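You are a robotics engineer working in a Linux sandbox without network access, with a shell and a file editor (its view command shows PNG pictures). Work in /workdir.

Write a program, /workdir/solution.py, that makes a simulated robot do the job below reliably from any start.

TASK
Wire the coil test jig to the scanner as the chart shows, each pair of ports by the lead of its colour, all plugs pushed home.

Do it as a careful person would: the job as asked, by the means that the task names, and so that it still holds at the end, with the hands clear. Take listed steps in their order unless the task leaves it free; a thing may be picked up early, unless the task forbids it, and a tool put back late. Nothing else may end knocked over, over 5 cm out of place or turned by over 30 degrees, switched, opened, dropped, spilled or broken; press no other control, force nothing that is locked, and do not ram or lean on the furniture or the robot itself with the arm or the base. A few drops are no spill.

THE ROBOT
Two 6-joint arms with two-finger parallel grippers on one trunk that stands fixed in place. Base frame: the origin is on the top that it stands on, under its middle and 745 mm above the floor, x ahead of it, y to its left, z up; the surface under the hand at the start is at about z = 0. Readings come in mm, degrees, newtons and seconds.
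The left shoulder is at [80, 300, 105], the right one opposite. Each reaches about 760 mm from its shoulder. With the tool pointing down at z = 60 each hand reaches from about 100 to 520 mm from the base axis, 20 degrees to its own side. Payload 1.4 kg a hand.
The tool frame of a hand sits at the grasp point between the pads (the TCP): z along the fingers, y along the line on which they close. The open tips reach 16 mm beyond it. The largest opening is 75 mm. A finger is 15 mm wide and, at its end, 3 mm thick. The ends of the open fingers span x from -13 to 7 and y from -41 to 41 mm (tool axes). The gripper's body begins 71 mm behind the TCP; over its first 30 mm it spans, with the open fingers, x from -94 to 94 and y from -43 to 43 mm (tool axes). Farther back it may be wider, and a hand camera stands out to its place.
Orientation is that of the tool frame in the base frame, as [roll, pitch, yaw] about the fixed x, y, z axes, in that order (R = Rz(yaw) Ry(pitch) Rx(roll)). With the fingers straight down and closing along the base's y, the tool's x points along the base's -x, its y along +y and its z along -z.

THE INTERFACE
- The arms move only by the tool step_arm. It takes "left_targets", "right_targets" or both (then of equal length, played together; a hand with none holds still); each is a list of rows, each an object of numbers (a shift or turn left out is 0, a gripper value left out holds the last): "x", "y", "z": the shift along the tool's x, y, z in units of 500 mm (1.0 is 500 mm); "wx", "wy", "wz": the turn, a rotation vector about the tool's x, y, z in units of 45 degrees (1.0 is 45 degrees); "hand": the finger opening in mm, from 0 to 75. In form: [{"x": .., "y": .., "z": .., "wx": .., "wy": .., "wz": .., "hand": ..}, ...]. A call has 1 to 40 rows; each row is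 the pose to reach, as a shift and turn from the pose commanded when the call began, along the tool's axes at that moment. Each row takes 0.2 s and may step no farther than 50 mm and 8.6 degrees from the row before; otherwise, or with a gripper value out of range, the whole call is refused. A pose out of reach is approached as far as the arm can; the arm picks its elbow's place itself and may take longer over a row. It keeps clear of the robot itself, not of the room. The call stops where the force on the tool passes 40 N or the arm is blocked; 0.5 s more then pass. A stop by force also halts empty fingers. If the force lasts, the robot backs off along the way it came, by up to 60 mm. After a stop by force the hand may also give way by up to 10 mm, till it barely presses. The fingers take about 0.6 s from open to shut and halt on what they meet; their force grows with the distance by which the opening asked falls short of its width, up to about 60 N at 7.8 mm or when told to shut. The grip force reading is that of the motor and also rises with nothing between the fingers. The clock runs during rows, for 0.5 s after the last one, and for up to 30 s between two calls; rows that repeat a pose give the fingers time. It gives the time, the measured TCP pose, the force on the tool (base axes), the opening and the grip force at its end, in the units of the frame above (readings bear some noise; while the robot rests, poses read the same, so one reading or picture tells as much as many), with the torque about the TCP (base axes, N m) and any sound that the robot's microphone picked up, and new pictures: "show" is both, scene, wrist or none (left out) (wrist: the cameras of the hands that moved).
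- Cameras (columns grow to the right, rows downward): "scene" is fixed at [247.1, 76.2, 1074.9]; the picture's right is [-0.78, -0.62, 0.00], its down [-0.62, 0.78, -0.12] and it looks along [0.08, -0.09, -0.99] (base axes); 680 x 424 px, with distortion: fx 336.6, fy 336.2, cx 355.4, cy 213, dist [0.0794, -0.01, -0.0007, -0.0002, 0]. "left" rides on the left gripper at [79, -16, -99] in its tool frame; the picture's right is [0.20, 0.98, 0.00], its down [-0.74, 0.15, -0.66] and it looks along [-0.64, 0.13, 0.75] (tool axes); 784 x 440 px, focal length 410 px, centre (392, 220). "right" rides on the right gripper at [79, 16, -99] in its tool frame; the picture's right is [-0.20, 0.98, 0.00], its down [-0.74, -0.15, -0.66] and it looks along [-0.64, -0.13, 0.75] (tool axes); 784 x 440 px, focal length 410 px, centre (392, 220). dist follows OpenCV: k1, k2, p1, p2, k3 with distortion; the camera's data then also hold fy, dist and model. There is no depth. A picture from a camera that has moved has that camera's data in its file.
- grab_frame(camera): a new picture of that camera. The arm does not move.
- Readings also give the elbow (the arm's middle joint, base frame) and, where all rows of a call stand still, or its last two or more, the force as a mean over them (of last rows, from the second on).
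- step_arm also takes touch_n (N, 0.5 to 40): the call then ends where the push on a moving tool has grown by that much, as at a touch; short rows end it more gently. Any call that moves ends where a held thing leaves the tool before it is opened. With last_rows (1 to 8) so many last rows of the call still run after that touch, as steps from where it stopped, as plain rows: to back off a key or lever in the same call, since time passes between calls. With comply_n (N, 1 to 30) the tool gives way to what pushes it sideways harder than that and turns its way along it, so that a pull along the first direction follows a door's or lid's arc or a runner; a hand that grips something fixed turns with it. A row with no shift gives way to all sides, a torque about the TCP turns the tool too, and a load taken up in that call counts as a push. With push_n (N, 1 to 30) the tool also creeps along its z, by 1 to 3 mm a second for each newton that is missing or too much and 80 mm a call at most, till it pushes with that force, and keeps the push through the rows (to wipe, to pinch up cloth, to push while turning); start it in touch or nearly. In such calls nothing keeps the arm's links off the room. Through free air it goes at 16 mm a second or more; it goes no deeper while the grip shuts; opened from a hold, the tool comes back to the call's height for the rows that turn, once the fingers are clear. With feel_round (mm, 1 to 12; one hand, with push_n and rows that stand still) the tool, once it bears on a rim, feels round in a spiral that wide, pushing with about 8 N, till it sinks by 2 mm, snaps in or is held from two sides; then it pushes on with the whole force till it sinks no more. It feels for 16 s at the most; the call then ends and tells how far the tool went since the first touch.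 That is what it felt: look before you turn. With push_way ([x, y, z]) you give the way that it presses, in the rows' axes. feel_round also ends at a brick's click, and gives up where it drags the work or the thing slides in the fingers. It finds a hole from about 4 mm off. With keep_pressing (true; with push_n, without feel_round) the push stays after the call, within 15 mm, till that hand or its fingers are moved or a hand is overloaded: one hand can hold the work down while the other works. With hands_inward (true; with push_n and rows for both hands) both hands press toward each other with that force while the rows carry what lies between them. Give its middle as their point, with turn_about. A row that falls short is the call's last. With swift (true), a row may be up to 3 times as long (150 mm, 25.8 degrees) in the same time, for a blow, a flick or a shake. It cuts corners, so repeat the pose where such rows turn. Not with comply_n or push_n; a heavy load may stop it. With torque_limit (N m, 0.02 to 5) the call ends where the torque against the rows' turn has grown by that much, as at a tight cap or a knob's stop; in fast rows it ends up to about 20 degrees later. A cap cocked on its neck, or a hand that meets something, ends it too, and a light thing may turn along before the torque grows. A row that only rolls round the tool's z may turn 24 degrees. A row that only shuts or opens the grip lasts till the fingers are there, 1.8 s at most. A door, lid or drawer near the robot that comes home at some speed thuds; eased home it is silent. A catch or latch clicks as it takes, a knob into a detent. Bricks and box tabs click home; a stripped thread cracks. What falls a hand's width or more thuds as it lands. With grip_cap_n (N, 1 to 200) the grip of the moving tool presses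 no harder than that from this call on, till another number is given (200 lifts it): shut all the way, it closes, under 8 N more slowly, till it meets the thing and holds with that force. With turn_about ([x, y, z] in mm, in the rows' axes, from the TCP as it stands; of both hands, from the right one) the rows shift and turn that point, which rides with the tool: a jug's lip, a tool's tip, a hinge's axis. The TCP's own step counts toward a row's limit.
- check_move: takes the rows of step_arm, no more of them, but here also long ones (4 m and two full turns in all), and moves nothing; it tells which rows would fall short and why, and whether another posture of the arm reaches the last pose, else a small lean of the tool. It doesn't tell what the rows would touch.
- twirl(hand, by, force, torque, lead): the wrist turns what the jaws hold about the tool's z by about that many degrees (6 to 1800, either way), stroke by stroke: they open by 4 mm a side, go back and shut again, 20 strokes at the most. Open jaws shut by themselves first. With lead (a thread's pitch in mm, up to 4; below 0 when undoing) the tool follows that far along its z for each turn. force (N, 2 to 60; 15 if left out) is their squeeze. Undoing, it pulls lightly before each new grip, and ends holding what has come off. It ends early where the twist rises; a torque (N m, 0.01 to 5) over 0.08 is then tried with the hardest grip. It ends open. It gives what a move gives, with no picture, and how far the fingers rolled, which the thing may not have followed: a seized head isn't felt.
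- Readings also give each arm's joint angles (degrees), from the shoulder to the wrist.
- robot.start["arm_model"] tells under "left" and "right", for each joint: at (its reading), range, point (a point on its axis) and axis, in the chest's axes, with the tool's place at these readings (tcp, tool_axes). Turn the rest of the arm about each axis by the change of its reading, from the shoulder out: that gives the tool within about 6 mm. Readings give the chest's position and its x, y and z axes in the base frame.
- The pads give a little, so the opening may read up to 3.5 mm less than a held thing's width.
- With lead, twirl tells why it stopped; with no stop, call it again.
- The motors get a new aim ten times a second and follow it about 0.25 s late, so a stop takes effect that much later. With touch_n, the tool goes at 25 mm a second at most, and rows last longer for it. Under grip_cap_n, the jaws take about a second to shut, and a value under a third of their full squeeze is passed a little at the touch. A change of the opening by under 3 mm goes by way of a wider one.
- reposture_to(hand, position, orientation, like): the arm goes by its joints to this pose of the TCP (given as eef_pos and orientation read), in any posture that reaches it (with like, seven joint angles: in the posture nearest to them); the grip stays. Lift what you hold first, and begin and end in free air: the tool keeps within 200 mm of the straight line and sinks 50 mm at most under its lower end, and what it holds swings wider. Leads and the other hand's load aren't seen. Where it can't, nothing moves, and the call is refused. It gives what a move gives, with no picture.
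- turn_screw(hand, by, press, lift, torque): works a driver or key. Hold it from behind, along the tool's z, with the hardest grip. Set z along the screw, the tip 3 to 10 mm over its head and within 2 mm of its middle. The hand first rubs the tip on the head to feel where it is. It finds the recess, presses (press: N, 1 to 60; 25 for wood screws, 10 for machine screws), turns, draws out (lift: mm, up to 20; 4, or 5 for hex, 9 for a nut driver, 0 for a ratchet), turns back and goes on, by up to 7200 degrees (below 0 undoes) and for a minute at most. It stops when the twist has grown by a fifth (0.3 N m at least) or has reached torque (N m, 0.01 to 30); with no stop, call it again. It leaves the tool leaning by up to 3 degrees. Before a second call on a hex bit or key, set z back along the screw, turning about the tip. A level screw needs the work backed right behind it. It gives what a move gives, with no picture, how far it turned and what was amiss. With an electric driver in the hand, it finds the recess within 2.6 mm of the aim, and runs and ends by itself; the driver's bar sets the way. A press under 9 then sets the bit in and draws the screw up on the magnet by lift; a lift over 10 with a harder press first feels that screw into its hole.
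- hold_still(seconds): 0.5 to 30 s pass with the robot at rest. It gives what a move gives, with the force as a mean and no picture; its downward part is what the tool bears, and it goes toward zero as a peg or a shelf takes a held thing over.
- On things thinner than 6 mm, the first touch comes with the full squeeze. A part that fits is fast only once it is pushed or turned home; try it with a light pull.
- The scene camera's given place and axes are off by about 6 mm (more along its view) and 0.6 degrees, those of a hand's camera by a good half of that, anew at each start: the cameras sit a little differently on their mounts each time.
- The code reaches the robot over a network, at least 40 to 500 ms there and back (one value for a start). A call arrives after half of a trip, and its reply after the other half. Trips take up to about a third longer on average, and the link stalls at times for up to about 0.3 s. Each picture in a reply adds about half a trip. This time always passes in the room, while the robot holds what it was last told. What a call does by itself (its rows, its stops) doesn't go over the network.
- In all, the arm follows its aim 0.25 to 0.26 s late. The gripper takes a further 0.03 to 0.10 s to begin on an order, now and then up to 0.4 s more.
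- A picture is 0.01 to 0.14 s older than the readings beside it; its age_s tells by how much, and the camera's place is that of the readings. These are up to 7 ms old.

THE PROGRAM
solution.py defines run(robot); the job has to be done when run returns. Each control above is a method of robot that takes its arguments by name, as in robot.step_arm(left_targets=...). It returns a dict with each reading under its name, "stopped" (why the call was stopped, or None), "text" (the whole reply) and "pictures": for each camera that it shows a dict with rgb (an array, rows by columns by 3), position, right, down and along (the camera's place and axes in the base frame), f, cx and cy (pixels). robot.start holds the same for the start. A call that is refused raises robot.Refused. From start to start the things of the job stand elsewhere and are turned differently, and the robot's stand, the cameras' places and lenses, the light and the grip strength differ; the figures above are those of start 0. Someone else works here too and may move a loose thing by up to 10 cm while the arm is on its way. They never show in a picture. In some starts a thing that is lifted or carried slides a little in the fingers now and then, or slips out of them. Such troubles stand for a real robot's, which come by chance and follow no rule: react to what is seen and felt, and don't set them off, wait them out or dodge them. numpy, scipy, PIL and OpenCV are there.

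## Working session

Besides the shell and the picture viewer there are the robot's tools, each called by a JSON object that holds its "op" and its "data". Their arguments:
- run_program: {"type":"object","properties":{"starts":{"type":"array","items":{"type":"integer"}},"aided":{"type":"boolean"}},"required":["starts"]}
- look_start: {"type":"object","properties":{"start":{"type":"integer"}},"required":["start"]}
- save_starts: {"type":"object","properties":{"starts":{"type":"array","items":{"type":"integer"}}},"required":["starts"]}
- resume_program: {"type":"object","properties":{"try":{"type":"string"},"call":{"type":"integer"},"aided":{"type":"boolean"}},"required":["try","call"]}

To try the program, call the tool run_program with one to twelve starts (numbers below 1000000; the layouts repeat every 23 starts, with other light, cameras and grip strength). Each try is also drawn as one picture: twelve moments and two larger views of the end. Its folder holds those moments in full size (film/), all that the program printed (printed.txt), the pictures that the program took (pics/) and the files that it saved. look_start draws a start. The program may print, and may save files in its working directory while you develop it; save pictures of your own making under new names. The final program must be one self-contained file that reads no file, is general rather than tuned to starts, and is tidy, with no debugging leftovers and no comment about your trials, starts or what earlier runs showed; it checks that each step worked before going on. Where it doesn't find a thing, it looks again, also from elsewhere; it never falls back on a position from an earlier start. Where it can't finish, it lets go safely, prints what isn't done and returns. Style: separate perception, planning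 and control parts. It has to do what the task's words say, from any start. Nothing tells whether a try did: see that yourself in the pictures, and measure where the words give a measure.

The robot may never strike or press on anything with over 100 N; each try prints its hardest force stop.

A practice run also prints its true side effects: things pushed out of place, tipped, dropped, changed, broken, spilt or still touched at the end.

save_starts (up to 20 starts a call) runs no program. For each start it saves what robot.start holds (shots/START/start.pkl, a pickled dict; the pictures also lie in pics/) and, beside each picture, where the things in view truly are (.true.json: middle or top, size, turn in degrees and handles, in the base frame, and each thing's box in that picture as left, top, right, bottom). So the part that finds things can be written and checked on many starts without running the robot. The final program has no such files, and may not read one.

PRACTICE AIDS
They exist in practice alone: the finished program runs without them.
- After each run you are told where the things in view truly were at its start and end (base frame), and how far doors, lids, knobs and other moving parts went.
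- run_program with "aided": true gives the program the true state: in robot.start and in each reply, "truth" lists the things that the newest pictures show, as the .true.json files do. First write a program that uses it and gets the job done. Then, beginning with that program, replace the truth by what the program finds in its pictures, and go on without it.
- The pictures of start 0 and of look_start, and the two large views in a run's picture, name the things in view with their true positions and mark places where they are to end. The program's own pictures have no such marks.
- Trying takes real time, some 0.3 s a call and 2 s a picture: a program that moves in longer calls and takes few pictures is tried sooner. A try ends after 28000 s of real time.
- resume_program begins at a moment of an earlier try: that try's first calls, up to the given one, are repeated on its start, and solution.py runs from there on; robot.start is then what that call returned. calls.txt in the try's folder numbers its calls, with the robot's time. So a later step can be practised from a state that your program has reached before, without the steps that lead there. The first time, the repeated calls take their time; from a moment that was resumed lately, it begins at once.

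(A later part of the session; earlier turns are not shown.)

```bash
cd /workdir; cat p/f_plan.py p/g_control.py
```

```text
from e_scene import *


# ---------------------------------------------------------------------------------------------
# Planning
# ---------------------------------------------------------------------------------------------

PLUGGING_TILTS, PORT_TILT = (44.5, 42.5, 40.5), 42.0
"""With these tilts, best first, the camera clears the table at the pick and the gripper clears the boxes at the ports."""
GRIP_OPENING = 24.0
TRAVEL_HEIGHT, PULL_HEIGHT = 72.0, 14.0
POLE_CLEARANCE = 94.0


def grip_pose(tilt=PLUGGING_TILTS[0], roll=0.0, reverse=False, slide=0.0):
    """The tool's pose in the frame of a plug that lies on the table, with the fingertips just on the table."""
    R = tool_axes(180 * reverse, tilt, roll)
    tips = finger_corners(GRIP_OPENING - 4, 1)[0] @ R.T, finger_corners(GRIP_OPENING - 4, -1)[0] @ R.T
    lowest = np.min(tips, axis=(0, 1))[2]
    middle = R @ (TOE if tilt > 25 else TOE - [5, 0, 0])
    height = max(middle[2] - lowest, 0) - BARREL_RADIUS
    along = slide - 7.5 * (tilt in PLUGGING_TILTS)
    return Pose(np.array([along, -height * np.tan(np.radians(roll)) * (-1) ** reverse, height]) - middle, R)


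def gripper_points(hand):
    """Points on the outside of the gripper and its camera, in the tool frame."""
    fingers = [finger_corners(GRIP_OPENING, side) for side in (1, -1)]
    fingers = [np.linspace(finger[:-1], finger[1:], 3, endpoint=False).reshape(-1, 3) for finger in fingers]
    body = [[47 * np.cos(a) - 45, 47 * np.sin(a), z] for a in np.radians(range(0, 360, 30)) for z in (-71, -100, -135, -180)]
    camera = list(itertools.product((74, 104), np.array([-16, 16]) - 16 * SIDE[hand], (-130, -100)))
    return np.vstack([*fingers, body, camera])


class Planner:
    """Poses and ways for one arm that are within its reach and clear of the things round it."""

    def __init__(self, arm, scene):
        self.arm, self.scene = arm, scene
        self.points = gripper_points(arm.hand)

    def twist(self, tool):
        """The bearing of the wrist from the shoulder, and about how far the hand is turned from it."""
        bearing = heading_of(tool([-45, 0, -165]) - self.arm.model.chain.points[0])
        return bearing, wrap(heading_of(tool.R[:, 1]) - 90 - bearing)

    def reach(self, tool, seed=None, margin=3.0):
        """Joint angles for a pose of the tool, or None."""
        if seed is None:
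            bearing, twist = np.multiply(self.twist(tool), SIDE[self.arm.hand])
            seed = np.array([-bearing, 20, 90, 40, 90, np.clip(twist, -100, 100)])
        q = self.arm.model.joints(tool, seed)
        if self.arm.model.chain.margin(q) < margin:
            return None
        elbow, wrist = self.arm.model.chain.frames(q)[2][2:4]
        return q if np.linalg.norm(np.linspace(elbow, wrist, 12)[:, :2], axis=1).min() > POLE_CLEARANCE + 2 * margin else None

    def clearance(self, tool, held=None):
        """The least distance of the gripper, and of a plug in it, from boxes, seated plugs and the robot."""
        points = tool(self.points if held is None else np.vstack([self.points, held([[PIN_END, 0, 0], [0, 0, 0]])]))
        x, y, z = points.T
        gaps = [np.hypot(x, y) - np.where(z < 90, 50, 35), np.hypot(x - 60, np.abs(y) - 300) - 60 + np.maximum(z - 150, 0)]
        for panel in self.scene.panels.values():
            low, high = panel.pose.inv()(panel.corners())[[0, -1]]
            beyond = np.abs(panel.pose.inv()(points) - (low + high) / 2) - (high - low) / 2
            gaps.append(np.linalg.norm(np.maximum(beyond, 0), axis=1) + np.minimum(beyond.max(axis=1), 0))
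        for end in self.scene.seated:
            local = self.scene.home(*end).inv()(points)
            local[:, 0] -= np.clip(local[:, 0], CONE_END - 10, BARREL_HALF)
            gaps.append(np.linalg.norm(local, axis=1) - BARREL_RADIUS)
        gaps.append(290 + SIDE[self.arm.hand] * y)
        return np.min(gaps)

    def fits(self, tool, clear, margin=3.0):
        """Whether the tool can come down to a pose from above, that far clear of things and of the joints' limits."""
        poses = [tool.shifted(UP * height) for height in (0, 20, 40)]
        if min(self.clearance(pose) for pose in poses) < clear:
            return False
        q = self.reach(tool, margin=margin)
        return q is not None and self.reach(poses[-1], q) is not None

    def line(self, q, goal, length=12.0):
        """Joint angles along a straight line from a posture to a pose of the tool, or None."""
        way = [q]
        for pose in self.arm.model.tool(q).steps_to(goal, length, 5.0):
            way.append(self.reach(pose, way[-1], margin=1.5))
            if way[-1] is None:
                return None
        return way[1:]

    def raised(self, q):
        """The way straight up from a posture to the height at which the hand travels."""
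        tool = self.arm.model.tool(q)
        rise = TRAVEL_HEIGHT - tool(self.points)[:, 2].min()
        for share, back in ((1, 0), (1, 20), (0.7, 0), (0.7, 30), (0.4, 0)) if rise > 3 else ():
            goal = tool.shifted(UP * rise * share - back * unit(tool.R[:, 2] * [1, 1, 0] + 1e-6))
            way = self.line(q, goal, 25.0)
            if way and self.clearance(goal) > min(self.clearance(tool), 10) - 3:
                return way
        return []

    def paced(self, corners):
        """A way through postures, the first left out, in steps as long as a row may be, but shorter at its ends."""
        tools = [self.arm.model.tool(q) for q in corners]
        sizes = [max(np.linalg.norm(b.p - a.p) / 38, np.linalg.norm(turn_vector(a.R.T @ b.R)) / 7.4, 1e-6) for a, b in zip(tools, tools[1:])]
        marks = np.cumsum([0, *np.maximum(sizes, np.abs(np.diff(corners, axis=0)).max(axis=1) / 8)])
        stops = [*np.linspace(0.5, marks[-1] - 0.4, int(marks[-1] + 1.1)), marks[-1]] if marks[-1] > 1 else [marks[-1]]
        return list(np.transpose([np.interp(stops, marks, angles) for angles in np.transpose(corners)]))

    def route(self, goal, held=None):
        """Joint angles along a way to a pose: up, across and down."""
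        end = self.reach(goal, margin=1.5)
        if end is None:
            raise Trouble("a pose is out of reach")
        up, down = [self.arm.q] + self.raised(self.arm.q), self.raised(end)[::-1] + [end]
        ends = [self.arm.model.tool(q) for q in (up[-1], down[0])]
        floor = min(TRAVEL_HEIGHT, *(tool(self.points)[:, 2].min() for tool in ends)) - 10
        needed = min(15, *(self.clearance(tool, held) - 2 for tool in ends))
        ways = []
        for dx, dz in ((0, 0), (0, 25), (-40, 15), (40, 15), (-80, 25), (80, 25), (0, 60), (-60, 60), (-130, 40), (130, 40)):
            between = [up[-1] + share * (down[0] - up[-1]) for share in (0.15, 0.5, 0.85)]
            between = [self.reach(self.arm.model.tool(q).shifted([dx, 0, dz]), q, margin=1.5) for q in between]
            if all(q is not None for q in between):
                way = self.paced([up[-1], *between, down[0]])
                tools = [self.arm.model.tool(q) for q in way]
                spare = min(min(self.clearance(tool, held) - needed, tool(self.points)[:, 2].min() - floor) for tool in tools)
                ways.append((spare, way))
                if spare >= 0:
                    break
        spare, way = max(ways, key=lambda item: item[0], default=(-np.inf, None))
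        if spare < -10:
            raise Trouble("there is no clear way")
        return up[1:] + way + down[1:]

    def lowered(self, tool):
        """A high pose, lowered as far as it takes to bring it within reach."""
        return next((lower for lower in (tool.shifted(-UP * by) for by in range(0, 50, 6)) if self.reach(lower) is not None), tool)

    def look_pose(self, point, heading):
        """A pose from which the camera looks steeply down on a point, facing a heading if it can."""
        for swing in (0, -25, 25, -50, 50, -80, 80, -120, 120, 180):
            for tilt, back, height in ((10, 30, 88), (22, 50, 88), (22, 85, 100)):
                R = tool_axes(heading + swing, tilt)
                tool = Pose(point * [1, 1, 0] + turn(UP * (heading + swing)) @ [-back, 0, height], R)
                if self.clearance(tool) > 18 and self.reach(tool) is not None:
                    return tool
        return None

    def can_insert(self, colour, box):
        tool = self.scene.home(colour, box) @ Pose((12, 0, 0)) @ PORT_GRIP
        return self.reach(tool, margin=4.0) is not None and self.reach(tool.shifted(UP * 35)) is not None


FINGER_ROOM = patch_of(np.arange(-7, 8, 2), [-15, -13, -11, 11, 13, 15])
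BARREL_TOP = patch_of(np.arange(-16, 17, 2), [-3, 0, 3])
PIN_ROOM = patch_of(np.arange(16, 37, 2), [-3, 0, 3])
STAGE_ROOM = patch_of(np.arange(-30, 31, 4), np.arange(-20, 21, 4))
CABLE_LINE = patch_of(np.arange(-10, 11, 2), [0])
CABLE_ROOM = patch_of(np.arange(-10, 11, 2), [-14, -11, -8, -6, 6, 8, 11, 14])
USUAL_GRIP, PORT_GRIP = grip_pose(), grip_pose(PORT_TILT)
BARREL_GRIPS = [grip_pose(tilt, roll, reverse) for roll in (0, 18, -18) for reverse in (False, True) for tilt in (PLUGGING_TILTS[0], 20, 0)]
CABLE_GRIPS = [grip_pose(tilt, 0, reverse).shifted(UP * (BARREL_RADIUS - CABLE_RADIUS)) for tilt in (0, 20, 38) for reverse in (False, True)]


Step = collections.namedtuple("Step", "hand colour taken grip box stage pull", defaults=(None, None, None, None))
"""What to do with a loose plug: plug it into a box, lay it at a stage, which is a better place, or pull it
along by its cable. Taken is the pose of the plug or of the piece of cable, and grip the tool's pose on that."""


def best_slide(scene, plug):
    """Where along a plug the fingers meet the fewest cables, and how covered that place is."""
    slides = np.array([0, -2.0, 2.0])
    covers = scene.cables.cover(plug(FINGER_ROOM + np.outer(slides - 6, [1, 0, 0])[:, None]))
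    best = np.argmin(covers + 0.03 * np.abs(slides))
    return slides[best], covers[best]


def crowding(scene, colour, plug):
    """How much other things lie over and beside a plug; from 1 on, the fingers cannot take it alone."""
    return max(scene.cables.cover(plug(BARREL_TOP)[None], but=colour)[0] / 0.07, best_slide(scene, plug)[1] / 0.3)


def stages(scene, colour, plug):
    """Places to lay a plug down, each with a cost that is low where the table is clear and the way is short."""
    poses = [Pose.level(x, y, BARREL_RADIUS, heading) for x in range(200, 361, 20) for y in range(-240, 241, 20)
             for heading in (0, -15, 15, -30, 30, -50, 50, -75, 75, -100, 100)]
    poses = [pose for pose in poses if scene.tether(colour, pose([CONE_END - 30, 0, 0])) < CABLE_LENGTH - 130]
    places = np.array([pose(STAGE_ROOM) for pose in poses])
    costs = 10 * scene.cables.cover(places, but=colour) + 3 * scene.cables.cover(places)
    return poses, costs + [np.linalg.norm(pose.p - plug.p) / 1000 + abs(wrap(pose.heading - plug.heading)) / 150 for pose in poses]


def pulls(scene, colour, plug, piece, length):
    """Shifts of a piece of cable, at a length behind its plug, that draw the plug out backward to a clear place; each with a cost."""
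    options, places = [], []
    for swing, distance in itertools.product((0, -25, 25, -50, 50, -80, 80), (60, 90, 120, 150)):
        shift = turn(UP * (heading_of(piece.p - plug.p) + swing)) @ [distance, 0, 0]
        end = piece.p + shift
        behind = plug.p - end
        rest = Pose.level(*end + unit(behind) * min(length, np.linalg.norm(behind)), heading_of(behind))
        if scene.tether(colour, end) < max(CABLE_LENGTH - length - 50, scene.tether(colour, piece.p)):
            x, y, _ = rest.p
            astray = max(x - 370, 170 - x, abs(y) - 330, 0) / 30 + max(abs(rest.heading) - 100, 0) / 150
            options.append((shift, astray + max(70 - np.linalg.norm(rest.p - plug.p), 0) / 20 + abs(swing) / 120 + distance / 400))
            places.append(rest(STAGE_ROOM))
    covers = scene.cables.cover(np.array(places), but=colour) if places else []
    return [(shift, cost + 10 * cover) for (shift, cost), cover in zip(options, covers)]


class Strategy:
    """Chooses the next step, and learns from the steps that did not work."""

    def __init__(self, planners, scene):
        self.planners, self.scene = planners, scene
        self.failed, self.steps = [], []

    def failures_at(self, colour, plug):
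        return [step for step, place in self.failed if step.colour == colour and np.linalg.norm(place - plug.p) < 30]

    def just_laid(self, colour, plug):
        return any(step.colour == colour and step.stage and np.linalg.norm(step.stage.p - plug.p) < 60 for step in self.steps[-1:])

    def detours(self, colour):
        """The steps that have been spent on a lead since one of its plugs was last taken to a port."""
        return list(itertools.takewhile(lambda step: not step.box, (step for step in self.steps[::-1] if step.colour == colour)))

    def ranked_plugs(self):
        """The loose plugs, best first. A lead that is begun is finished first. Of the others, those go first that
        lie on top, lest they drag the others along, and those near the boxes, lest the finished ones cover them."""
        loose = {colour: found for colour, found in self.scene.loose.items() if found}
        over = {colour: set().union(*(self.scene.cables.leads_over(colour, plug) for plug, _ in found)) for colour, found in loose.items()}
        self.over = over #dev

        def cost(colour, plug, score):
            begun = len(self.scene.open_ends(colour)) == 1 or any(step.colour == colour for step in self.steps[-1:])
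            buried = sum(1.6 for other in over[colour] if other in loose and colour not in over[other])
            setbacks = sum(step.colour == colour for step, _ in self.failed) / 3 + len(self.failures_at(colour, plug)) / 2
            setbacks += max(len(self.detours(colour)) - 3, 0)
            return (buried * (not begun) + 0.5 * min(crowding(self.scene, colour, plug), 1.2) - plug.p[0] / 120 - 4 * min(score, 0.72)
                    - 4 * begun - 3 * self.just_laid(colour, plug) + setbacks)

        plugs = [(colour, plug, score) for colour, found in loose.items() for plug, score in found]
        return [item[:2] for item in sorted(plugs, key=lambda item: cost(*item))]

    def hands_for(self, plug):
        return sorted(HANDS, key=lambda hand: SIDE[hand] * (plug.heading - plug.p[1] / 4))

    def inserters(self, colour, plug):
        """Which hand is to put a plug into which box: pairs within reach that leave no twist in the lead, unless they keep failing."""
        right_box, left_box = sorted(BOX_HEIGHT, key=lambda box: self.scene.panels[box].pose.p[1])
        twisting = right_box if winding(self.scene.cables.trace(colour, plug)) + plug.heading > 0 else left_box
        pairs = [(hand, box) for hand in HANDS for box in self.scene.open_ends(colour) if self.planners[hand].can_insert(colour, box)]
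        counts = [sum((step.hand, step.box, step.colour) == (hand, box, colour) for step, _ in self.failed) + 4 * (box == twisting)
                  for hand, box in pairs]
        return [pair for pair, count in zip(pairs, counts) if count <= min(counts) + 1]

    def direct(self, colour, plug, inserters):
        """A step in which one arm picks a plug up and plugs it in, or None."""
        slide = best_slide(self.scene, plug)[0]
        for tilt, hand, (inserter, box) in itertools.product(PLUGGING_TILTS, self.hands_for(plug), inserters):
            grip = grip_pose(tilt, slide=slide)
            if hand == inserter and self.planners[hand].fits(plug @ grip, 4.0):
                return Step(hand, colour, plug, grip, box=box)
        return None

    def holds(self, colour, taken, grips):
        """Steps, as yet without an aim, for each of some grips with which a hand can take a thing."""
        return (Step(hand, colour, taken, grip) for grip in grips for hand in self.hands_for(taken) if self.planners[hand].fits(taken @ grip, 4.0))

    def move(self, colour, plug, inserters):
        """A step that lays a plug where it can be picked up for a port, or else for a further move; or None."""
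        steps = list(itertools.islice(self.holds(colour, plug, BARREL_GRIPS), 3))
        poses, costs = stages(self.scene, colour, plug)
        spare = lambda planner, tool: 115 - abs(planner.twist(tool)[1])
        for takers in [self.planners[hand] for hand in dict(inserters)], self.planners.values():
            for step in steps if takers else ():
                giver = self.planners[step.hand]
                giving = np.array([spare(giver, pose @ step.grip) for pose in poses])
                taking = np.array([max(spare(taker, pose @ USUAL_GRIP) for taker in takers) for pose in poses])
                order = np.argsort(costs + np.maximum(70 - taking, 0) / 25)
                for stage in [poses[k] for k in order if giving[k] > 0 and taking[k] > 10][:150]:
                    if giver.fits(stage @ step.grip, 15.0) and any(taker.fits(stage @ USUAL_GRIP, 15.0, 7.0) for taker in takers):
                        return step._replace(stage=stage)
        return None

    def by_barrel(self, colour, plug):
        inserters = self.inserters(colour, plug)
        return self.direct(colour, plug, inserters) or self.move(colour, plug, inserters)

    def by_cable(self, colour, plug):
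        """A step that draws a plug out by a clear piece of its cable, or None."""
        cables, options = self.scene.cables, []
        tried = [step.taken.p for step in self.failures_at(colour, plug) if step.pull is not None]
        for count, piece in list(enumerate(cables.trace(colour, plug, 240)))[3:-2:2]:
            length = count * cables.STEP - CONE_END
            flaws = (7 * cables.cover(piece(CABLE_ROOM)[None])[0] - 3 * cables.values(cables.layers[colour], piece(CABLE_LINE)).mean()
                     + length / 120 + sum(np.linalg.norm(piece.p - place) < 20 for place in tried))
            options += [(flaws + cost, piece, shift) for shift, cost in pulls(self.scene, colour, plug, piece, length)]
        holds = {}
        for _, piece, shift in sorted(options, key=lambda option: option[0])[:200]:
            if piece not in holds:
                holds[piece] = list(itertools.islice(self.holds(colour, piece, CABLE_GRIPS), 3))
            for step in holds[piece]:
                if all(self.planners[step.hand].fits((piece @ step.grip).shifted(shift * share + UP * PULL_HEIGHT), 8.0) for share in (1, 0.5)):
                    return step._replace(pull=shift)
        return None

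    def plan(self, colour, plug):
        """The step for a loose plug, or None. One that is hemmed in is drawn out; failures count against their way."""
        lessons = sum(0.7 if step.pull is None else -0.7 for step in self.failures_at(colour, plug))
        lessons -= 0.3 * sum(step.pull is not None for step in self.detours(colour))
        first, second = (self.by_cable, self.by_barrel) if crowding(self.scene, colour, plug) + lessons > 1 else (self.by_barrel, self.by_cable)
        return first(colour, plug) or second(colour, plug)
from f_plan import *


# ---------------------------------------------------------------------------------------------
# Control: the arms
# ---------------------------------------------------------------------------------------------

def read_pose(reply, hand):
    return Pose(reply[hand + "_eef_pos"], Rotation.from_euler("xyz", reply[hand + "_orientation"], degrees=True).as_matrix())


class Arm:
    """One arm. Its joints are soft and stick, so each is aimed beyond its goal by a lead that is learnt as it moves."""

    STIFFNESS = np.radians([80, 80, 80, 10, 10, 10]) * 1000
    """N mm for each degree by which a joint is held off its aim."""
    SCATTER = np.array([0.12, 0.28, 0.33, 0.25, 0.2, 0.2])
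    """Degrees by which a joint that slips and sticks misses its goal."""

    def __init__(self, robot, hand):
        self.robot, self.hand = robot, hand
        start, picture = robot.start, robot.start["pictures"][hand]
        camera = Pose(picture["position"], Rotation.from_matrix(np.transpose([picture["right"], picture["down"], picture["along"]])).as_matrix())
        self.model = ArmModel(Chain(start["arm_model"][hand], np.array(start["chest position"])), read_pose(start, hand).inv() @ camera)
        self.leads = np.array([[-1], [1]]) * [0.38, 1.05, 1.05, 1.0, 0.78, 0.62]
        self.going, self.heard = np.zeros(6), ""
        self.note(start)
        self.command = self.reading

    def note(self, reply):
        self.reading = read_pose(reply, self.hand)
        rough = np.array(reply[self.hand + "_joint angles"])[self.model.chain.used]
        exact = self.model.chain.inverse(self.reading, rough)
        self.q = rough if exact is None else exact
        self.opening = reply[self.hand + "_grip_width"]
        self.force = np.array(reply[self.hand + "_contact_force"]); self.torque = np.array(reply[self.hand + "_torque"]) #dev
        self.heard += str(reply.get("heard") or "")
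        self.clock = reply["clock"] #dev
        self.picture = (reply.get("pictures") or {}).get(self.hand)

    @property
    def tool(self):
        return self.model.tool(self.q)

    def view(self):
        """The picture that came with the last move, or else a new one."""
        return View(self.picture or self.robot.grab_frame(camera=self.hand)["pictures"][self.hand], self.model, self.q, self.opening)

    def take_up(self):
        """Makes the place where the arm has come to a stop the one from which it is commanded."""
        self.command = self.reading
        angles = Rotation.from_matrix(self.reading.R).as_euler("xyz", degrees=True)
        with contextlib.suppress(self.robot.Refused):
            self.note(self.robot.reposture_to(hand=self.hand, position=self.reading.p.tolist(), orientation=angles.tolist()))

    def lead(self, motion):
        """By how much the aims have to lie beyond the joints' goals for a motion; joints that stay are held midway."""
        return self.leads.mean(axis=0) + np.clip(motion / 0.06, -1, 1) * (self.leads[1] - self.leads[0]) / 2

    def aims_for(self, way):
        aims = [goal + self.lead(goal - before) for before, goal in zip([self.q] + way, way)]
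        return aims + [aims[-1], aims[-1], way[-1] + self.lead(np.zeros(6))]

    def learn(self, before, goal):
        """Corrects the leads from where the joints came to rest after a free move from before to goal."""
        motion = goal - before
        for joint in np.nonzero(np.abs(motion) > 0.3)[0]:
            self.leads[int(motion[joint] > 0), joint] += 0.25 * np.clip(goal[joint] - self.q[joint], -0.6, 0.6)

    def poses_for(self, aims):
        """The commanded poses, one for each row, that go through some aims."""
        poses = [self.command]
        for aim in aims:
            poses += poses[-1].steps_to(self.model.chain.forward(aim), 48, 8.5)
        return poses[1:]

    def rows_for(self, poses, opening):
        rows = []
        for pose in poses:
            step = self.command.inv() @ pose
            rows.append(dict(zip(("x", "y", "z", "wx", "wy", "wz"), np.r_[step.p / 500, turn_vector(step.R) / 45].tolist())))
            if opening is not None:
                rows[-1]["hand"] = float(opening)
        self.command = poses[-1]
        return rows

    def send(self, aims, opening=None, look=False):
        play({self: aims}, opening, look)

    def follow(self, way, opening=None, look=False, free=True):
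        """Moves along a list of postures; free tells that it ends in free air."""
        before = ([self.q] + way)[-2]
        self.send(self.aims_for(way), opening, look)
        self.going = np.where(np.abs(way[-1] - before) > 0.06, np.sign(way[-1] - before), self.going)
        if free:
            self.learn(before, way[-1])

    def creep(self, way, look=False):
        """Follows a way slowly, since it may end against something."""
        fine = []
        for before, after in zip([self.q] + way, way):
            length = np.linalg.norm(self.model.tool(after).p - self.model.tool(before).p)
            fine += list(np.linspace(before, after, int(length / 3.5) + 2)[1:])
        with contextlib.suppress(Bumped):
            self.follow(fine, look=look, free=False)

    def travel(self, way, opening=None, look=False, leg=np.inf):
        """Follows a way through free air in legs of some length; goes back by a leg if something holds the hand back."""
        places = np.array([self.model.tool(q).p for q in way])
        gone = np.cumsum(np.linalg.norm(np.diff([self.tool.p, *places], axis=0), axis=1))
        count = max(int(np.ceil(gone[-1] / leg)), 1)
        ends = sorted({*np.searchsorted(gone, gone[-1] * np.arange(1, count) / count) + 1, len(way)})
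        for first, last in zip([0] + ends, ends):
            start = self.q
            if last < len(way):
                self.send(self.aims_for(way[first:last])[:-3], opening)
            else:
                self.follow(way[first:], opening, look)
            lag = np.linalg.norm(self.tool.p - places[last - 1]) #dev
            if lag > 9: print("   lag", round(lag), last < len(way), flush=True) #dev
            if np.linalg.norm(self.tool.p - places[last - 1]) > (24 if np.isinf(leg) else 15):
                self.follow([start], free=False)
                raise Trouble("something holds the hand back")

    def grip(self, opening, bias=0.0):
        """Opens or shuts the fingers, with the joints held midway but for a bias."""
        self.send([self.q + self.lead(np.zeros(6)) + bias] * 4, opening)

    def correction(self, point, goal, weights=np.eye(3), turn_weight=0.5):
        """The posture that best brings a point of the tool to where it is at a goal pose. A joint that moves
        stops only roughly where it should, so only those move whose help is worth that."""
        weigh = np.eye(6) * turn_weight
        weigh[:3, :3] = weights
        J = weigh @ self.model.chain.jacobian(self.q * self.model.gains + self.model.offsets, point) * self.model.gains
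        miss = weigh @ np.r_[goal(point) - self.tool(point), turn_vector(goal.R @ self.tool.R.T)]
        options = []
        for moving in itertools.product((0, 1), repeat=6):
            motion = np.linalg.solve((J * moving).T @ (J * moving) + 0.05 * np.eye(6), (J * moving).T @ miss)
            scatter = (self.SCATTER * np.where(motion * self.going < 0, 1.4, 1) + np.maximum(1.5 * self.SCATTER - np.abs(motion), 0)) * moving
            options.append((np.sum((J @ motion - miss) ** 2) + np.sum((J * scatter) ** 2), motion))
        return self.q + min(options, key=lambda option: option[0])[1]

    def give(self, point, force):
        """By how much the joints yield when a point of the tool pushes with a force."""
        return np.degrees(self.model.chain.jacobian(self.q, point)[:3].T @ force) / self.STIFFNESS


def play(aims, opening=None, look=False):
    """Sends one or both arms through their lists of aims, so that they arrive together."""
    poses = {arm: arm.poses_for(way) for arm, way in aims.items()}
    count = max(map(len, poses.values()))
    poses = {arm: [arm.command] * (count - len(way)) + way for arm, way in poses.items()}
    robot = next(iter(aims)).robot
    for first in range(0, count, 40):
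        rows = {arm.hand + "_targets": arm.rows_for(way[first:first + 40], opening) for arm, way in poses.items()}
        try:
            reply = robot.step_arm(**rows, show="wrist" if look and first + 40 >= count else "none")
        except robot.Refused as refusal:
            reply = {**robot.hold_still(seconds=0.5), "stopped": refusal}
        short = "out of reach" in reply["text"]
        if short or reply["stopped"]: print("   !!", reply["stopped"], [(k, v) for k, v in reply.items() if "reach" in k]) #dev
        for arm in aims:
            arm.note(reply)
        astray = max(np.linalg.norm(arm.reading.p - arm.command.p) for arm in aims)
        for arm in aims if short or reply["stopped"] else ():
            arm.take_up()
        if reply["stopped"]:
            raise (Bumped if "force" in str(reply["stopped"]) else Trouble)(f"a move was stopped: {reply['stopped']}")
        if short and astray > 12:
            raise FellShort("a move fell short")
```

```bash
cd /workdir; cat p/h_skills.py
```

```text
from g_control import *


# ---------------------------------------------------------------------------------------------
# Control: what one arm does with a plug
# ---------------------------------------------------------------------------------------------

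CARRYING_LEG = 75.0
PIN_LENGTH = PIN_END - BARREL_HALF
PIN_TIP = np.array([PIN_END, 0.0, 0.0])


class Hand:
    """One arm with its camera. held is the pose, in the tool frame, of the plug that it holds."""

    def __init__(self, arm, scene):
        self.arm, self.scene, self.planner = arm, scene, Planner(arm, scene)
        self.partner = self.held = self.colour = self.origin = self.width = None
        self.suspected = set()
        self.away = Pose((262, 392 * SIDE[arm.hand], 155), tool_axes(-68 * SIDE[arm.hand], 5))

    def say(self, *a): print(f"{self.arm.clock:7.1f} #{self.arm.robot.n - 1} {self.arm.hand[0]}", *[np.round(x, 1) if isinstance(x, (np.ndarray, float)) else x for x in a], flush=True) #dev

    def make_way(self, goal):
        """Gets out of the way if the other hand is to come near."""
        if np.linalg.norm(self.arm.tool.p - goal.p) < 340 and np.linalg.norm(self.arm.tool.p - self.away.p) > 40:
            self.arm.travel(self.planner.route(self.planner.lowered(self.away)))

    def go(self, goal, opening=None, look=False):
        """Goes to a pose by a clear way; a plug is carried in short legs, so that a snagged cable is felt in time."""
        leg = np.inf if self.held is None else CARRYING_LEG
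        self.partner.make_way(goal)
        try:
            self.arm.travel(self.planner.route(goal, self.held), opening, look, leg)
        except FellShort:
            self.partner.make_way(self.partner.arm.tool)
            self.arm.travel(self.planner.route(goal, self.held), opening, look, leg)

    def slide(self, goal, look=False, free=True, leg=np.inf):
        way = self.planner.line(self.arm.q, goal)
        if way is None:
            raise Trouble("a straight move is out of reach")
        self.arm.travel(way, look=look, leg=leg) if free else self.arm.creep(way, look)

    def servo(self, point, goal, free=True, look=True, **weights):
        """A short move that brings a point of the tool to where it is at a goal pose."""
        if np.linalg.norm(goal(point) - self.arm.tool(point)) > 22:
            self.slide(goal, look, free)
        else:
            (self.arm.follow if free else self.arm.creep)([self.arm.correction(point, goal, **weights)], look=look)

    def rise(self, by, look=False):
        """Lifts the hand by a shift, or by as much of it as the arm can."""
        ways = (self.planner.line(self.arm.q, self.arm.tool.shifted(share * np.asarray(by))) for share in (1, 0.6, 0.3))
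        self.arm.follow(next(filter(None, ways), [self.arm.q]), look=look)

    def inspect(self, colour, plug):
        """The exact pose of a loose plug, from a look steeply down on it."""
        pose = self.planner.look_pose(plug.p, plug.heading)
        if pose is None:
            return plug
        self.go(pose, 40, look=True)
        view = self.arm.view()
        masks = colour_masks(view)
        self.scene.cables.enter(view, masks)
        found = self.scene.plugs_in(view, colour, masks)
        self.say("inspect", [(p.p.round(0).tolist(), round(p.heading), round(float(s), 2)) for p, s in found]) #dev
        if not found:
            raise NotThere("the plug is not where it was seen")
        return max(found, key=lambda item: item[1] - np.linalg.norm(item[0].p - plug.p) / 60)[0]

    def come_round(self, plug, grip, leeway):
        """Lowers the open fingers round a plug under the camera's watch, with some leeway along it; gives its pose as last seen."""
        self.go((plug @ grip).shifted(UP * 25), GRIP_OPENING, look=True)
        reach, down, heights = 8, False, [np.inf]
        for tries in range(9):
            view = self.arm.view()
            seen, share = track_plug(view, colour_masks(view)[self.colour], plug, reach)
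            moved = plug.inv()(seen.p) #dev
            if share > (0.7 if reach == 4 and np.linalg.norm(seen.p - plug.p) > 7 else 0.3):
                plug, reach = Pose.level(*seen.p, seen.heading), 4
            elif reach > 4:
                raise Trouble("the plug is not under the fingers")
            along, across, height = plug.inv()(self.arm.tool(TOE)) - grip(TOE)
            self.say("track", moved, "share", round(share, 2), "miss", np.array([along, across, height])) #dev
            in_line = abs(along) < leeway + 0.4 * max(tries - 3, 0) and abs(across) < 4.5
            landed = down and heights[-1] - height < 1
            if in_line and height < (8.5 if landed else 3.2 if tries < 3 else 5.5):
                return plug
            heights.append(height)
            down = height < 15 and (in_line or height > 6) and abs(across) < 5
            self.servo(TOE, (plug @ grip).shifted(UP * (0.5 if down else 11)), free=not down)
        raise Trouble("the fingers do not get round the plug")

    def close_on(self, least, most):
        """Shuts the fingers, with their tips bearing lightly on the table, on a thing of a width between two bounds."""
        lower = self.arm.correction(TOE, self.arm.tool.shifted(-UP * 6)) - self.arm.q
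        self.arm.grip(0, bias=0.25 * lower + 0.6 * (self.arm.lead(lower) - self.arm.lead(0 * lower)))
        self.say("gripped", self.arm.opening) #dev
        self.width = self.arm.opening
        if not least < self.width < most:
            self.let_go()
            raise Trouble("the fingers did not close on the one thing alone")

    def check_alone(self, view):
        """Makes sure that no other cable is caught in the fingers. One that only seems to be is doubted just once."""
        if fingers_fouled(view, colour_masks(view), self.colour) and self.colour not in self.suspected:
            self.suspected.add(self.colour)
            raise Trouble("another cable is caught in the fingers")

    def pick(self, step):
        """Takes a plug by its barrel and lifts it, out from under any cable that lies over its pin."""
        self.colour = step.colour
        plug = self.come_round(step.taken, step.grip, 3.5 if step.box else 6)
        seen = self.arm.tool.inv() @ plug
        pitch = turn_vector(step.grip.R @ seen.R)[1]
        self.close_on(9.5, 12.5)
        self.held, self.origin = Pose(seen.p * [1, 0, 1], step.grip.R.T @ turn([0, pitch, 0])) @ Pose((-1.5, 0, 0)), self.arm.tool
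        back = self.arm.tool.shifted(plug.R @ [-30, 0, 8])
        if self.scene.cables.cover(plug(PIN_ROOM)[None], but=self.colour)[0] > 0.08 and self.planner.fits(back, 4.0):
            self.say("draw back") #dev
            self.slide(back)
        self.rise(UP * 35, look=True)
        view = self.arm.view()
        self.check_hold(view)
        self.check_alone(view)

    def pull(self, step):
        """Takes a piece of cable and draws it along, low over the table."""
        self.colour = step.colour
        self.go((step.taken @ step.grip).shifted(UP * 25), 19, look=True)
        view = self.arm.view()
        piece = track_cable(view, colour_masks(view)[self.colour], step.taken)
        if piece is None:
            raise Trouble("the cable is not under the fingers")
        self.say("cable off by", step.taken.inv()(piece.p)[1]) #dev
        tool = piece @ step.grip
        self.servo(TOE, tool.shifted(UP * 10), look=False)
        self.slide(tool.shifted(-UP * 4), free=False)
        self.close_on(0.3, 5.8)
        try:
            self.rise(UP * PULL_HEIGHT, look=True)
            self.check_alone(self.arm.view())
            self.slide(tool.shifted(step.pull + UP * PULL_HEIGHT), leg=50)
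        finally:
            self.say("pulled, opening", self.arm.opening) #dev
            self.let_go(19)

    def check_hold(self, view=None):
        """Makes sure that the plug is still held; notes how it sits if a view shows that well, as it does not for the black one."""
        if self.arm.opening < 0.6 * self.width:
            self.held = None
            raise Trouble("the plug slipped out of the fingers")
        if view and self.colour in HUES:
            held, share = held_plug(view, colour_masks(view)[self.colour], self.held)
            self.say("  held", (self.held.inv() @ held)(PIN_TIP) - PIN_TIP, turn_vector(self.held.R.T @ held.R), "share", round(share, 2), "w", self.arm.opening) #dev
            if share > 0.33:
                self.held = held

    def let_go(self, opening=GRIP_OPENING):
        self.arm.grip(opening)
        self.held = None
        self.rise(UP * 30)

    def lay(self, tool, run=110):
        """Lays the held plug on the table, with the tool at a pose. It is drawn there lengthwise,
        by up to a run, so that its cable does not swing it round."""
        starts = [tool @ self.held @ Pose((-run * share, 0, 20)) @ self.held.inv() for share in (1, 0.75, 0.5, 0.25, 0)]
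        self.go(next((pose for pose in starts if self.planner.fits(pose, 10.0)), starts[-1]))
        self.check_hold()
        if run:
            self.slide(tool.shifted(UP * 15))
        self.slide(tool.shifted(UP * 1.5), free=False)
        self.let_go(30)

    def put_back(self):
        """Lays what the hand holds where it came from, or failing that lets go of it low over the table."""
        if self.held is not None:
            with contextlib.suppress(Trouble):
                self.lay(self.origin, 0)
        if self.held is not None:
            lows = (self.arm.tool.shifted(UP * (height - self.arm.tool(TOE)[2])) for height in (8, 25, 45))
            with contextlib.suppress(Trouble):
                self.slide(next((low for low in lows if self.planner.clearance(low, self.held) > 4), self.arm.tool), free=False)
            self.let_go(30)


class Aim:
    """Where a port's hole may truly be, seen from where the pictures put it, given the tries that missed it."""

    OFFSETS = np.array(list(itertools.product(np.arange(-6, 6.1, 0.5), repeat=2)))
    CATCH = 1.7

    def __init__(self):
        self.odds = (1 + np.sum((self.OFFSETS / [1.3, 2.0]) ** 2, axis=1) / 4) ** -3

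    def catches(self, offsets):
        return 1 / (1 + (np.linalg.norm(np.atleast_2d(offsets)[:, None] - self.OFFSETS, axis=2) / self.CATCH) ** 6)

    def best(self):
        return self.OFFSETS[np.argmax(self.catches(self.OFFSETS) @ self.odds)]

    def missed(self, offsets):
        self.odds *= 1 - 0.9 * self.catches(offsets).max(axis=0)


class Insertion:
    """Plugs the plug that a hand holds into its port of a box."""

    NOSE_DOWN = 1.5
    """A held plug's outline makes it seem to point lower than it does, by about this angle."""

    def __init__(self, hand, box):
        self.hand, self.arm, self.box, self.panel = hand, hand.arm, box, hand.scene.panels[box]
        self.aim, self.drift, self.face_depth = Aim(), np.zeros(2), 1.0

    @property
    def port(self):
        return self.hand.scene.home(self.hand.colour, self.box) @ Pose((BARREL_HALF, 0, 0))

    def tip(self):
        """The pin's tip: its depth in the port and its offset from the port's middle."""
        return self.port.inv()(self.arm.tool(self.hand.held(PIN_TIP)))

    def pose(self, depth, offset=(0, 0), R=None):
        return Pose.placing(self.hand.held(PIN_TIP), self.port([depth, *offset]), self.in_line() if R is None else R)

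    def in_line(self):
        """The tool's axes that put the pin as well in line with the port as the box leaves room for."""
        lean = turn_vector(self.hand.held.R.T @ PORT_GRIP.R.T) + [0, self.NOSE_DOWN, 0]
        for most in np.arange(12, -7, -1.5):
            R = self.port.R @ turn(np.clip(lean, [-4, -7, -4], [4, most, 4])) @ PORT_GRIP.R
            if self.hand.planner.clearance(self.pose(PIN_LENGTH, R=R)) > 2:
                break
        if abs(lean[1] - np.clip(lean[1], -7, most)) > 4:
            raise Trouble("the plug sits askew in the fingers")
        return R

    def face_port(self):
        """Carries the plug to where the camera shows the panel, and finds that again."""
        poses = [self.pose(-gap, (0, rise)) for gap, rise in ((95, 28), (70, 28), (45, 20), (70, 50))]
        for pose in [pose for pose in poses if self.hand.planner.reach(pose) is not None]:
            self.hand.go(pose, look=True)
            view = self.arm.view()
            self.hand.check_hold(view)
            before = self.panel.pose #dev
            if self.panel.locate(view, widely=True):
                self.hand.say("panel", before.inv()(self.panel.pose.p), turn_vector(before.R.T @ self.panel.pose.R)) #dev
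                return
        raise Trouble(f"the {self.box} is not in sight")

    def line_up(self, gaps, offset):
        """Brings the pin's tip close before its port, by gaps that get smaller."""
        for gap in gaps:
            self.hand.servo(self.hand.held(PIN_TIP), self.pose(-gap, offset + [0, 3 * (gap > 20)]),
                            weights=np.diag([0.5, 1, 1]) @ self.port.R.T, turn_weight=1.5 if gap > 10 else 0.7)
            view = self.arm.view()
            self.hand.check_hold(view if gap > 10 else None)
            found = self.panel.locate(view, widely=gap > 10)
            if not found and gap > 20:
                raise Trouble(f"the {self.box} is not in sight")
            tip = self.tip()
            self.hand.say("line", gap, "tip", tip, "lean", turn_vector(self.arm.tool.R @ self.in_line().T), "found" if found else "NOT FOUND") #dev
            if tip[0] > -8 and np.linalg.norm(tip[1:] - offset) < 1.8:
                break

    def press(self, depth, offset, force, R, leans=()):
        """Aims the pin at a depth and presses with a further force, by way of some leans; gives where the tip gets to."""
        def posture(at, lean=(0, 0)):
            q = self.hand.planner.reach(self.pose(at, offset, turn(self.port.R @ [0, *lean]) @ R), self.arm.q, margin=0.0)
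            if q is None:
                raise Trouble("the port is out of reach")
            return q

        beyond = self.arm.lead(posture(depth + 2) - posture(depth)) + self.arm.give(self.hand.held(PIN_TIP), force * self.port.R[:, 0])
        self.arm.send([posture(depth, lean) + beyond for lean in [*leans, (0, 0)]])
        self.hand.say("  push", depth, force, len(leans), self.tip(), "F", self.arm.force, "lean", turn_vector(self.arm.tool.R @ self.in_line().T), self.arm.opening, self.arm.heard) #dev
        self.hand.check_hold()
        return self.tip()

    def enters(self, offset):
        """Feels whether the pin goes into the hole, steering it toward an offset on the way."""
        R, path = self.arm.tool.R, []
        for depth, force in ((-1.5, 0), (1, 0), (3.5, 0), (6.5, 1.5), (9.5, 3), (12, 4)):
            for _ in range(3 if depth < 2 else 1):
                path.append(self.press(depth, offset + self.drift, force, R))
                miss = path[-1][1:] - offset
                self.drift = np.clip(self.drift - 0.6 * miss * (np.abs(miss) > 1) * (depth < 5), -6, 6)
                if np.linalg.norm(miss) < 2.2:
                    break
            if path[-1][0] > self.face_depth + 6.5:
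                return True
            if depth - path[-1][0] > 7:
                break
        self.face_depth = max(min(self.face_depth, path[-1][0] - 1.5), -4)
        self.aim.missed([tip[1:] for tip in path if tip[0] > path[-1][0] - 1.5])
        return False

    def snaps_home(self):
        """Pushes a pin that has entered on, rocking it where it sticks, until it is heard to snap in."""
        start = tip = self.tip()
        R, force, stalls = self.in_line(), 4.0, 0
        self.arm.heard = ""
        while stalls < 6 and tip[0] < start[0] + 17:
            leans = [(1.5 + stalls / 2) * np.array([np.cos(a), np.sin(a)]) for a in np.radians(range(0, 361, 60))] if stalls > 1 else []
            before, tip = tip, self.press(tip[0] + 3, start[1:], force, R, leans)
            if "snap" in self.arm.heard:
                return True
            stalls += tip[0] - before[0] < 1.3
            force = min(force + (2.5 if force < 7 or tip[0] - before[0] < 1.3 else 0), 13)
        self.aim.missed([start[1:]])
        return False

    def draw_out(self, gap):
        """Takes the pin straight back to a gap before the panel."""
        self.arm.send([self.arm.q + self.arm.lead(np.zeros(6))])
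        depth = self.tip()[0]
        if depth > -gap + 5:
            self.hand.slide(self.arm.tool.shifted(self.port.R[:, 0] * (-gap - depth)), free=False)

    def goes_home(self):
        gaps, pushes = (32, 15, 5, 5), 0
        for _ in range(9):
            offset = self.aim.best()
            self.line_up(gaps, offset)
            entered = self.enters(offset)
            if entered and self.snaps_home():
                return True
            self.hand.say("MISSED", offset, entered) #dev
            pushes += entered
            if pushes > 2:
                break
            if entered:
                self.draw_out(14)
            gaps = (13, 5, 5)
        return False

    def run(self):
        """Ends with the plug home and let go, or else raises Trouble with the plug clear of the port."""
        self.face_port()
        self.arm.heard = ""
        try:
            home = self.goes_home()
        except Trouble as trouble:
            self.hand.say("in port:", trouble) #dev
            home = "snap" in self.arm.heard and self.tip()[0] > PIN_LENGTH - 8
        if not home:
            self.draw_out(25) if self.hand.held is not None else self.hand.let_go()
            raise Trouble("the plug does not go home")
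        self.arm.grip(20)
        self.hand.held = None
        self.hand.rise(self.port.R @ [-10, 0, 28])
```

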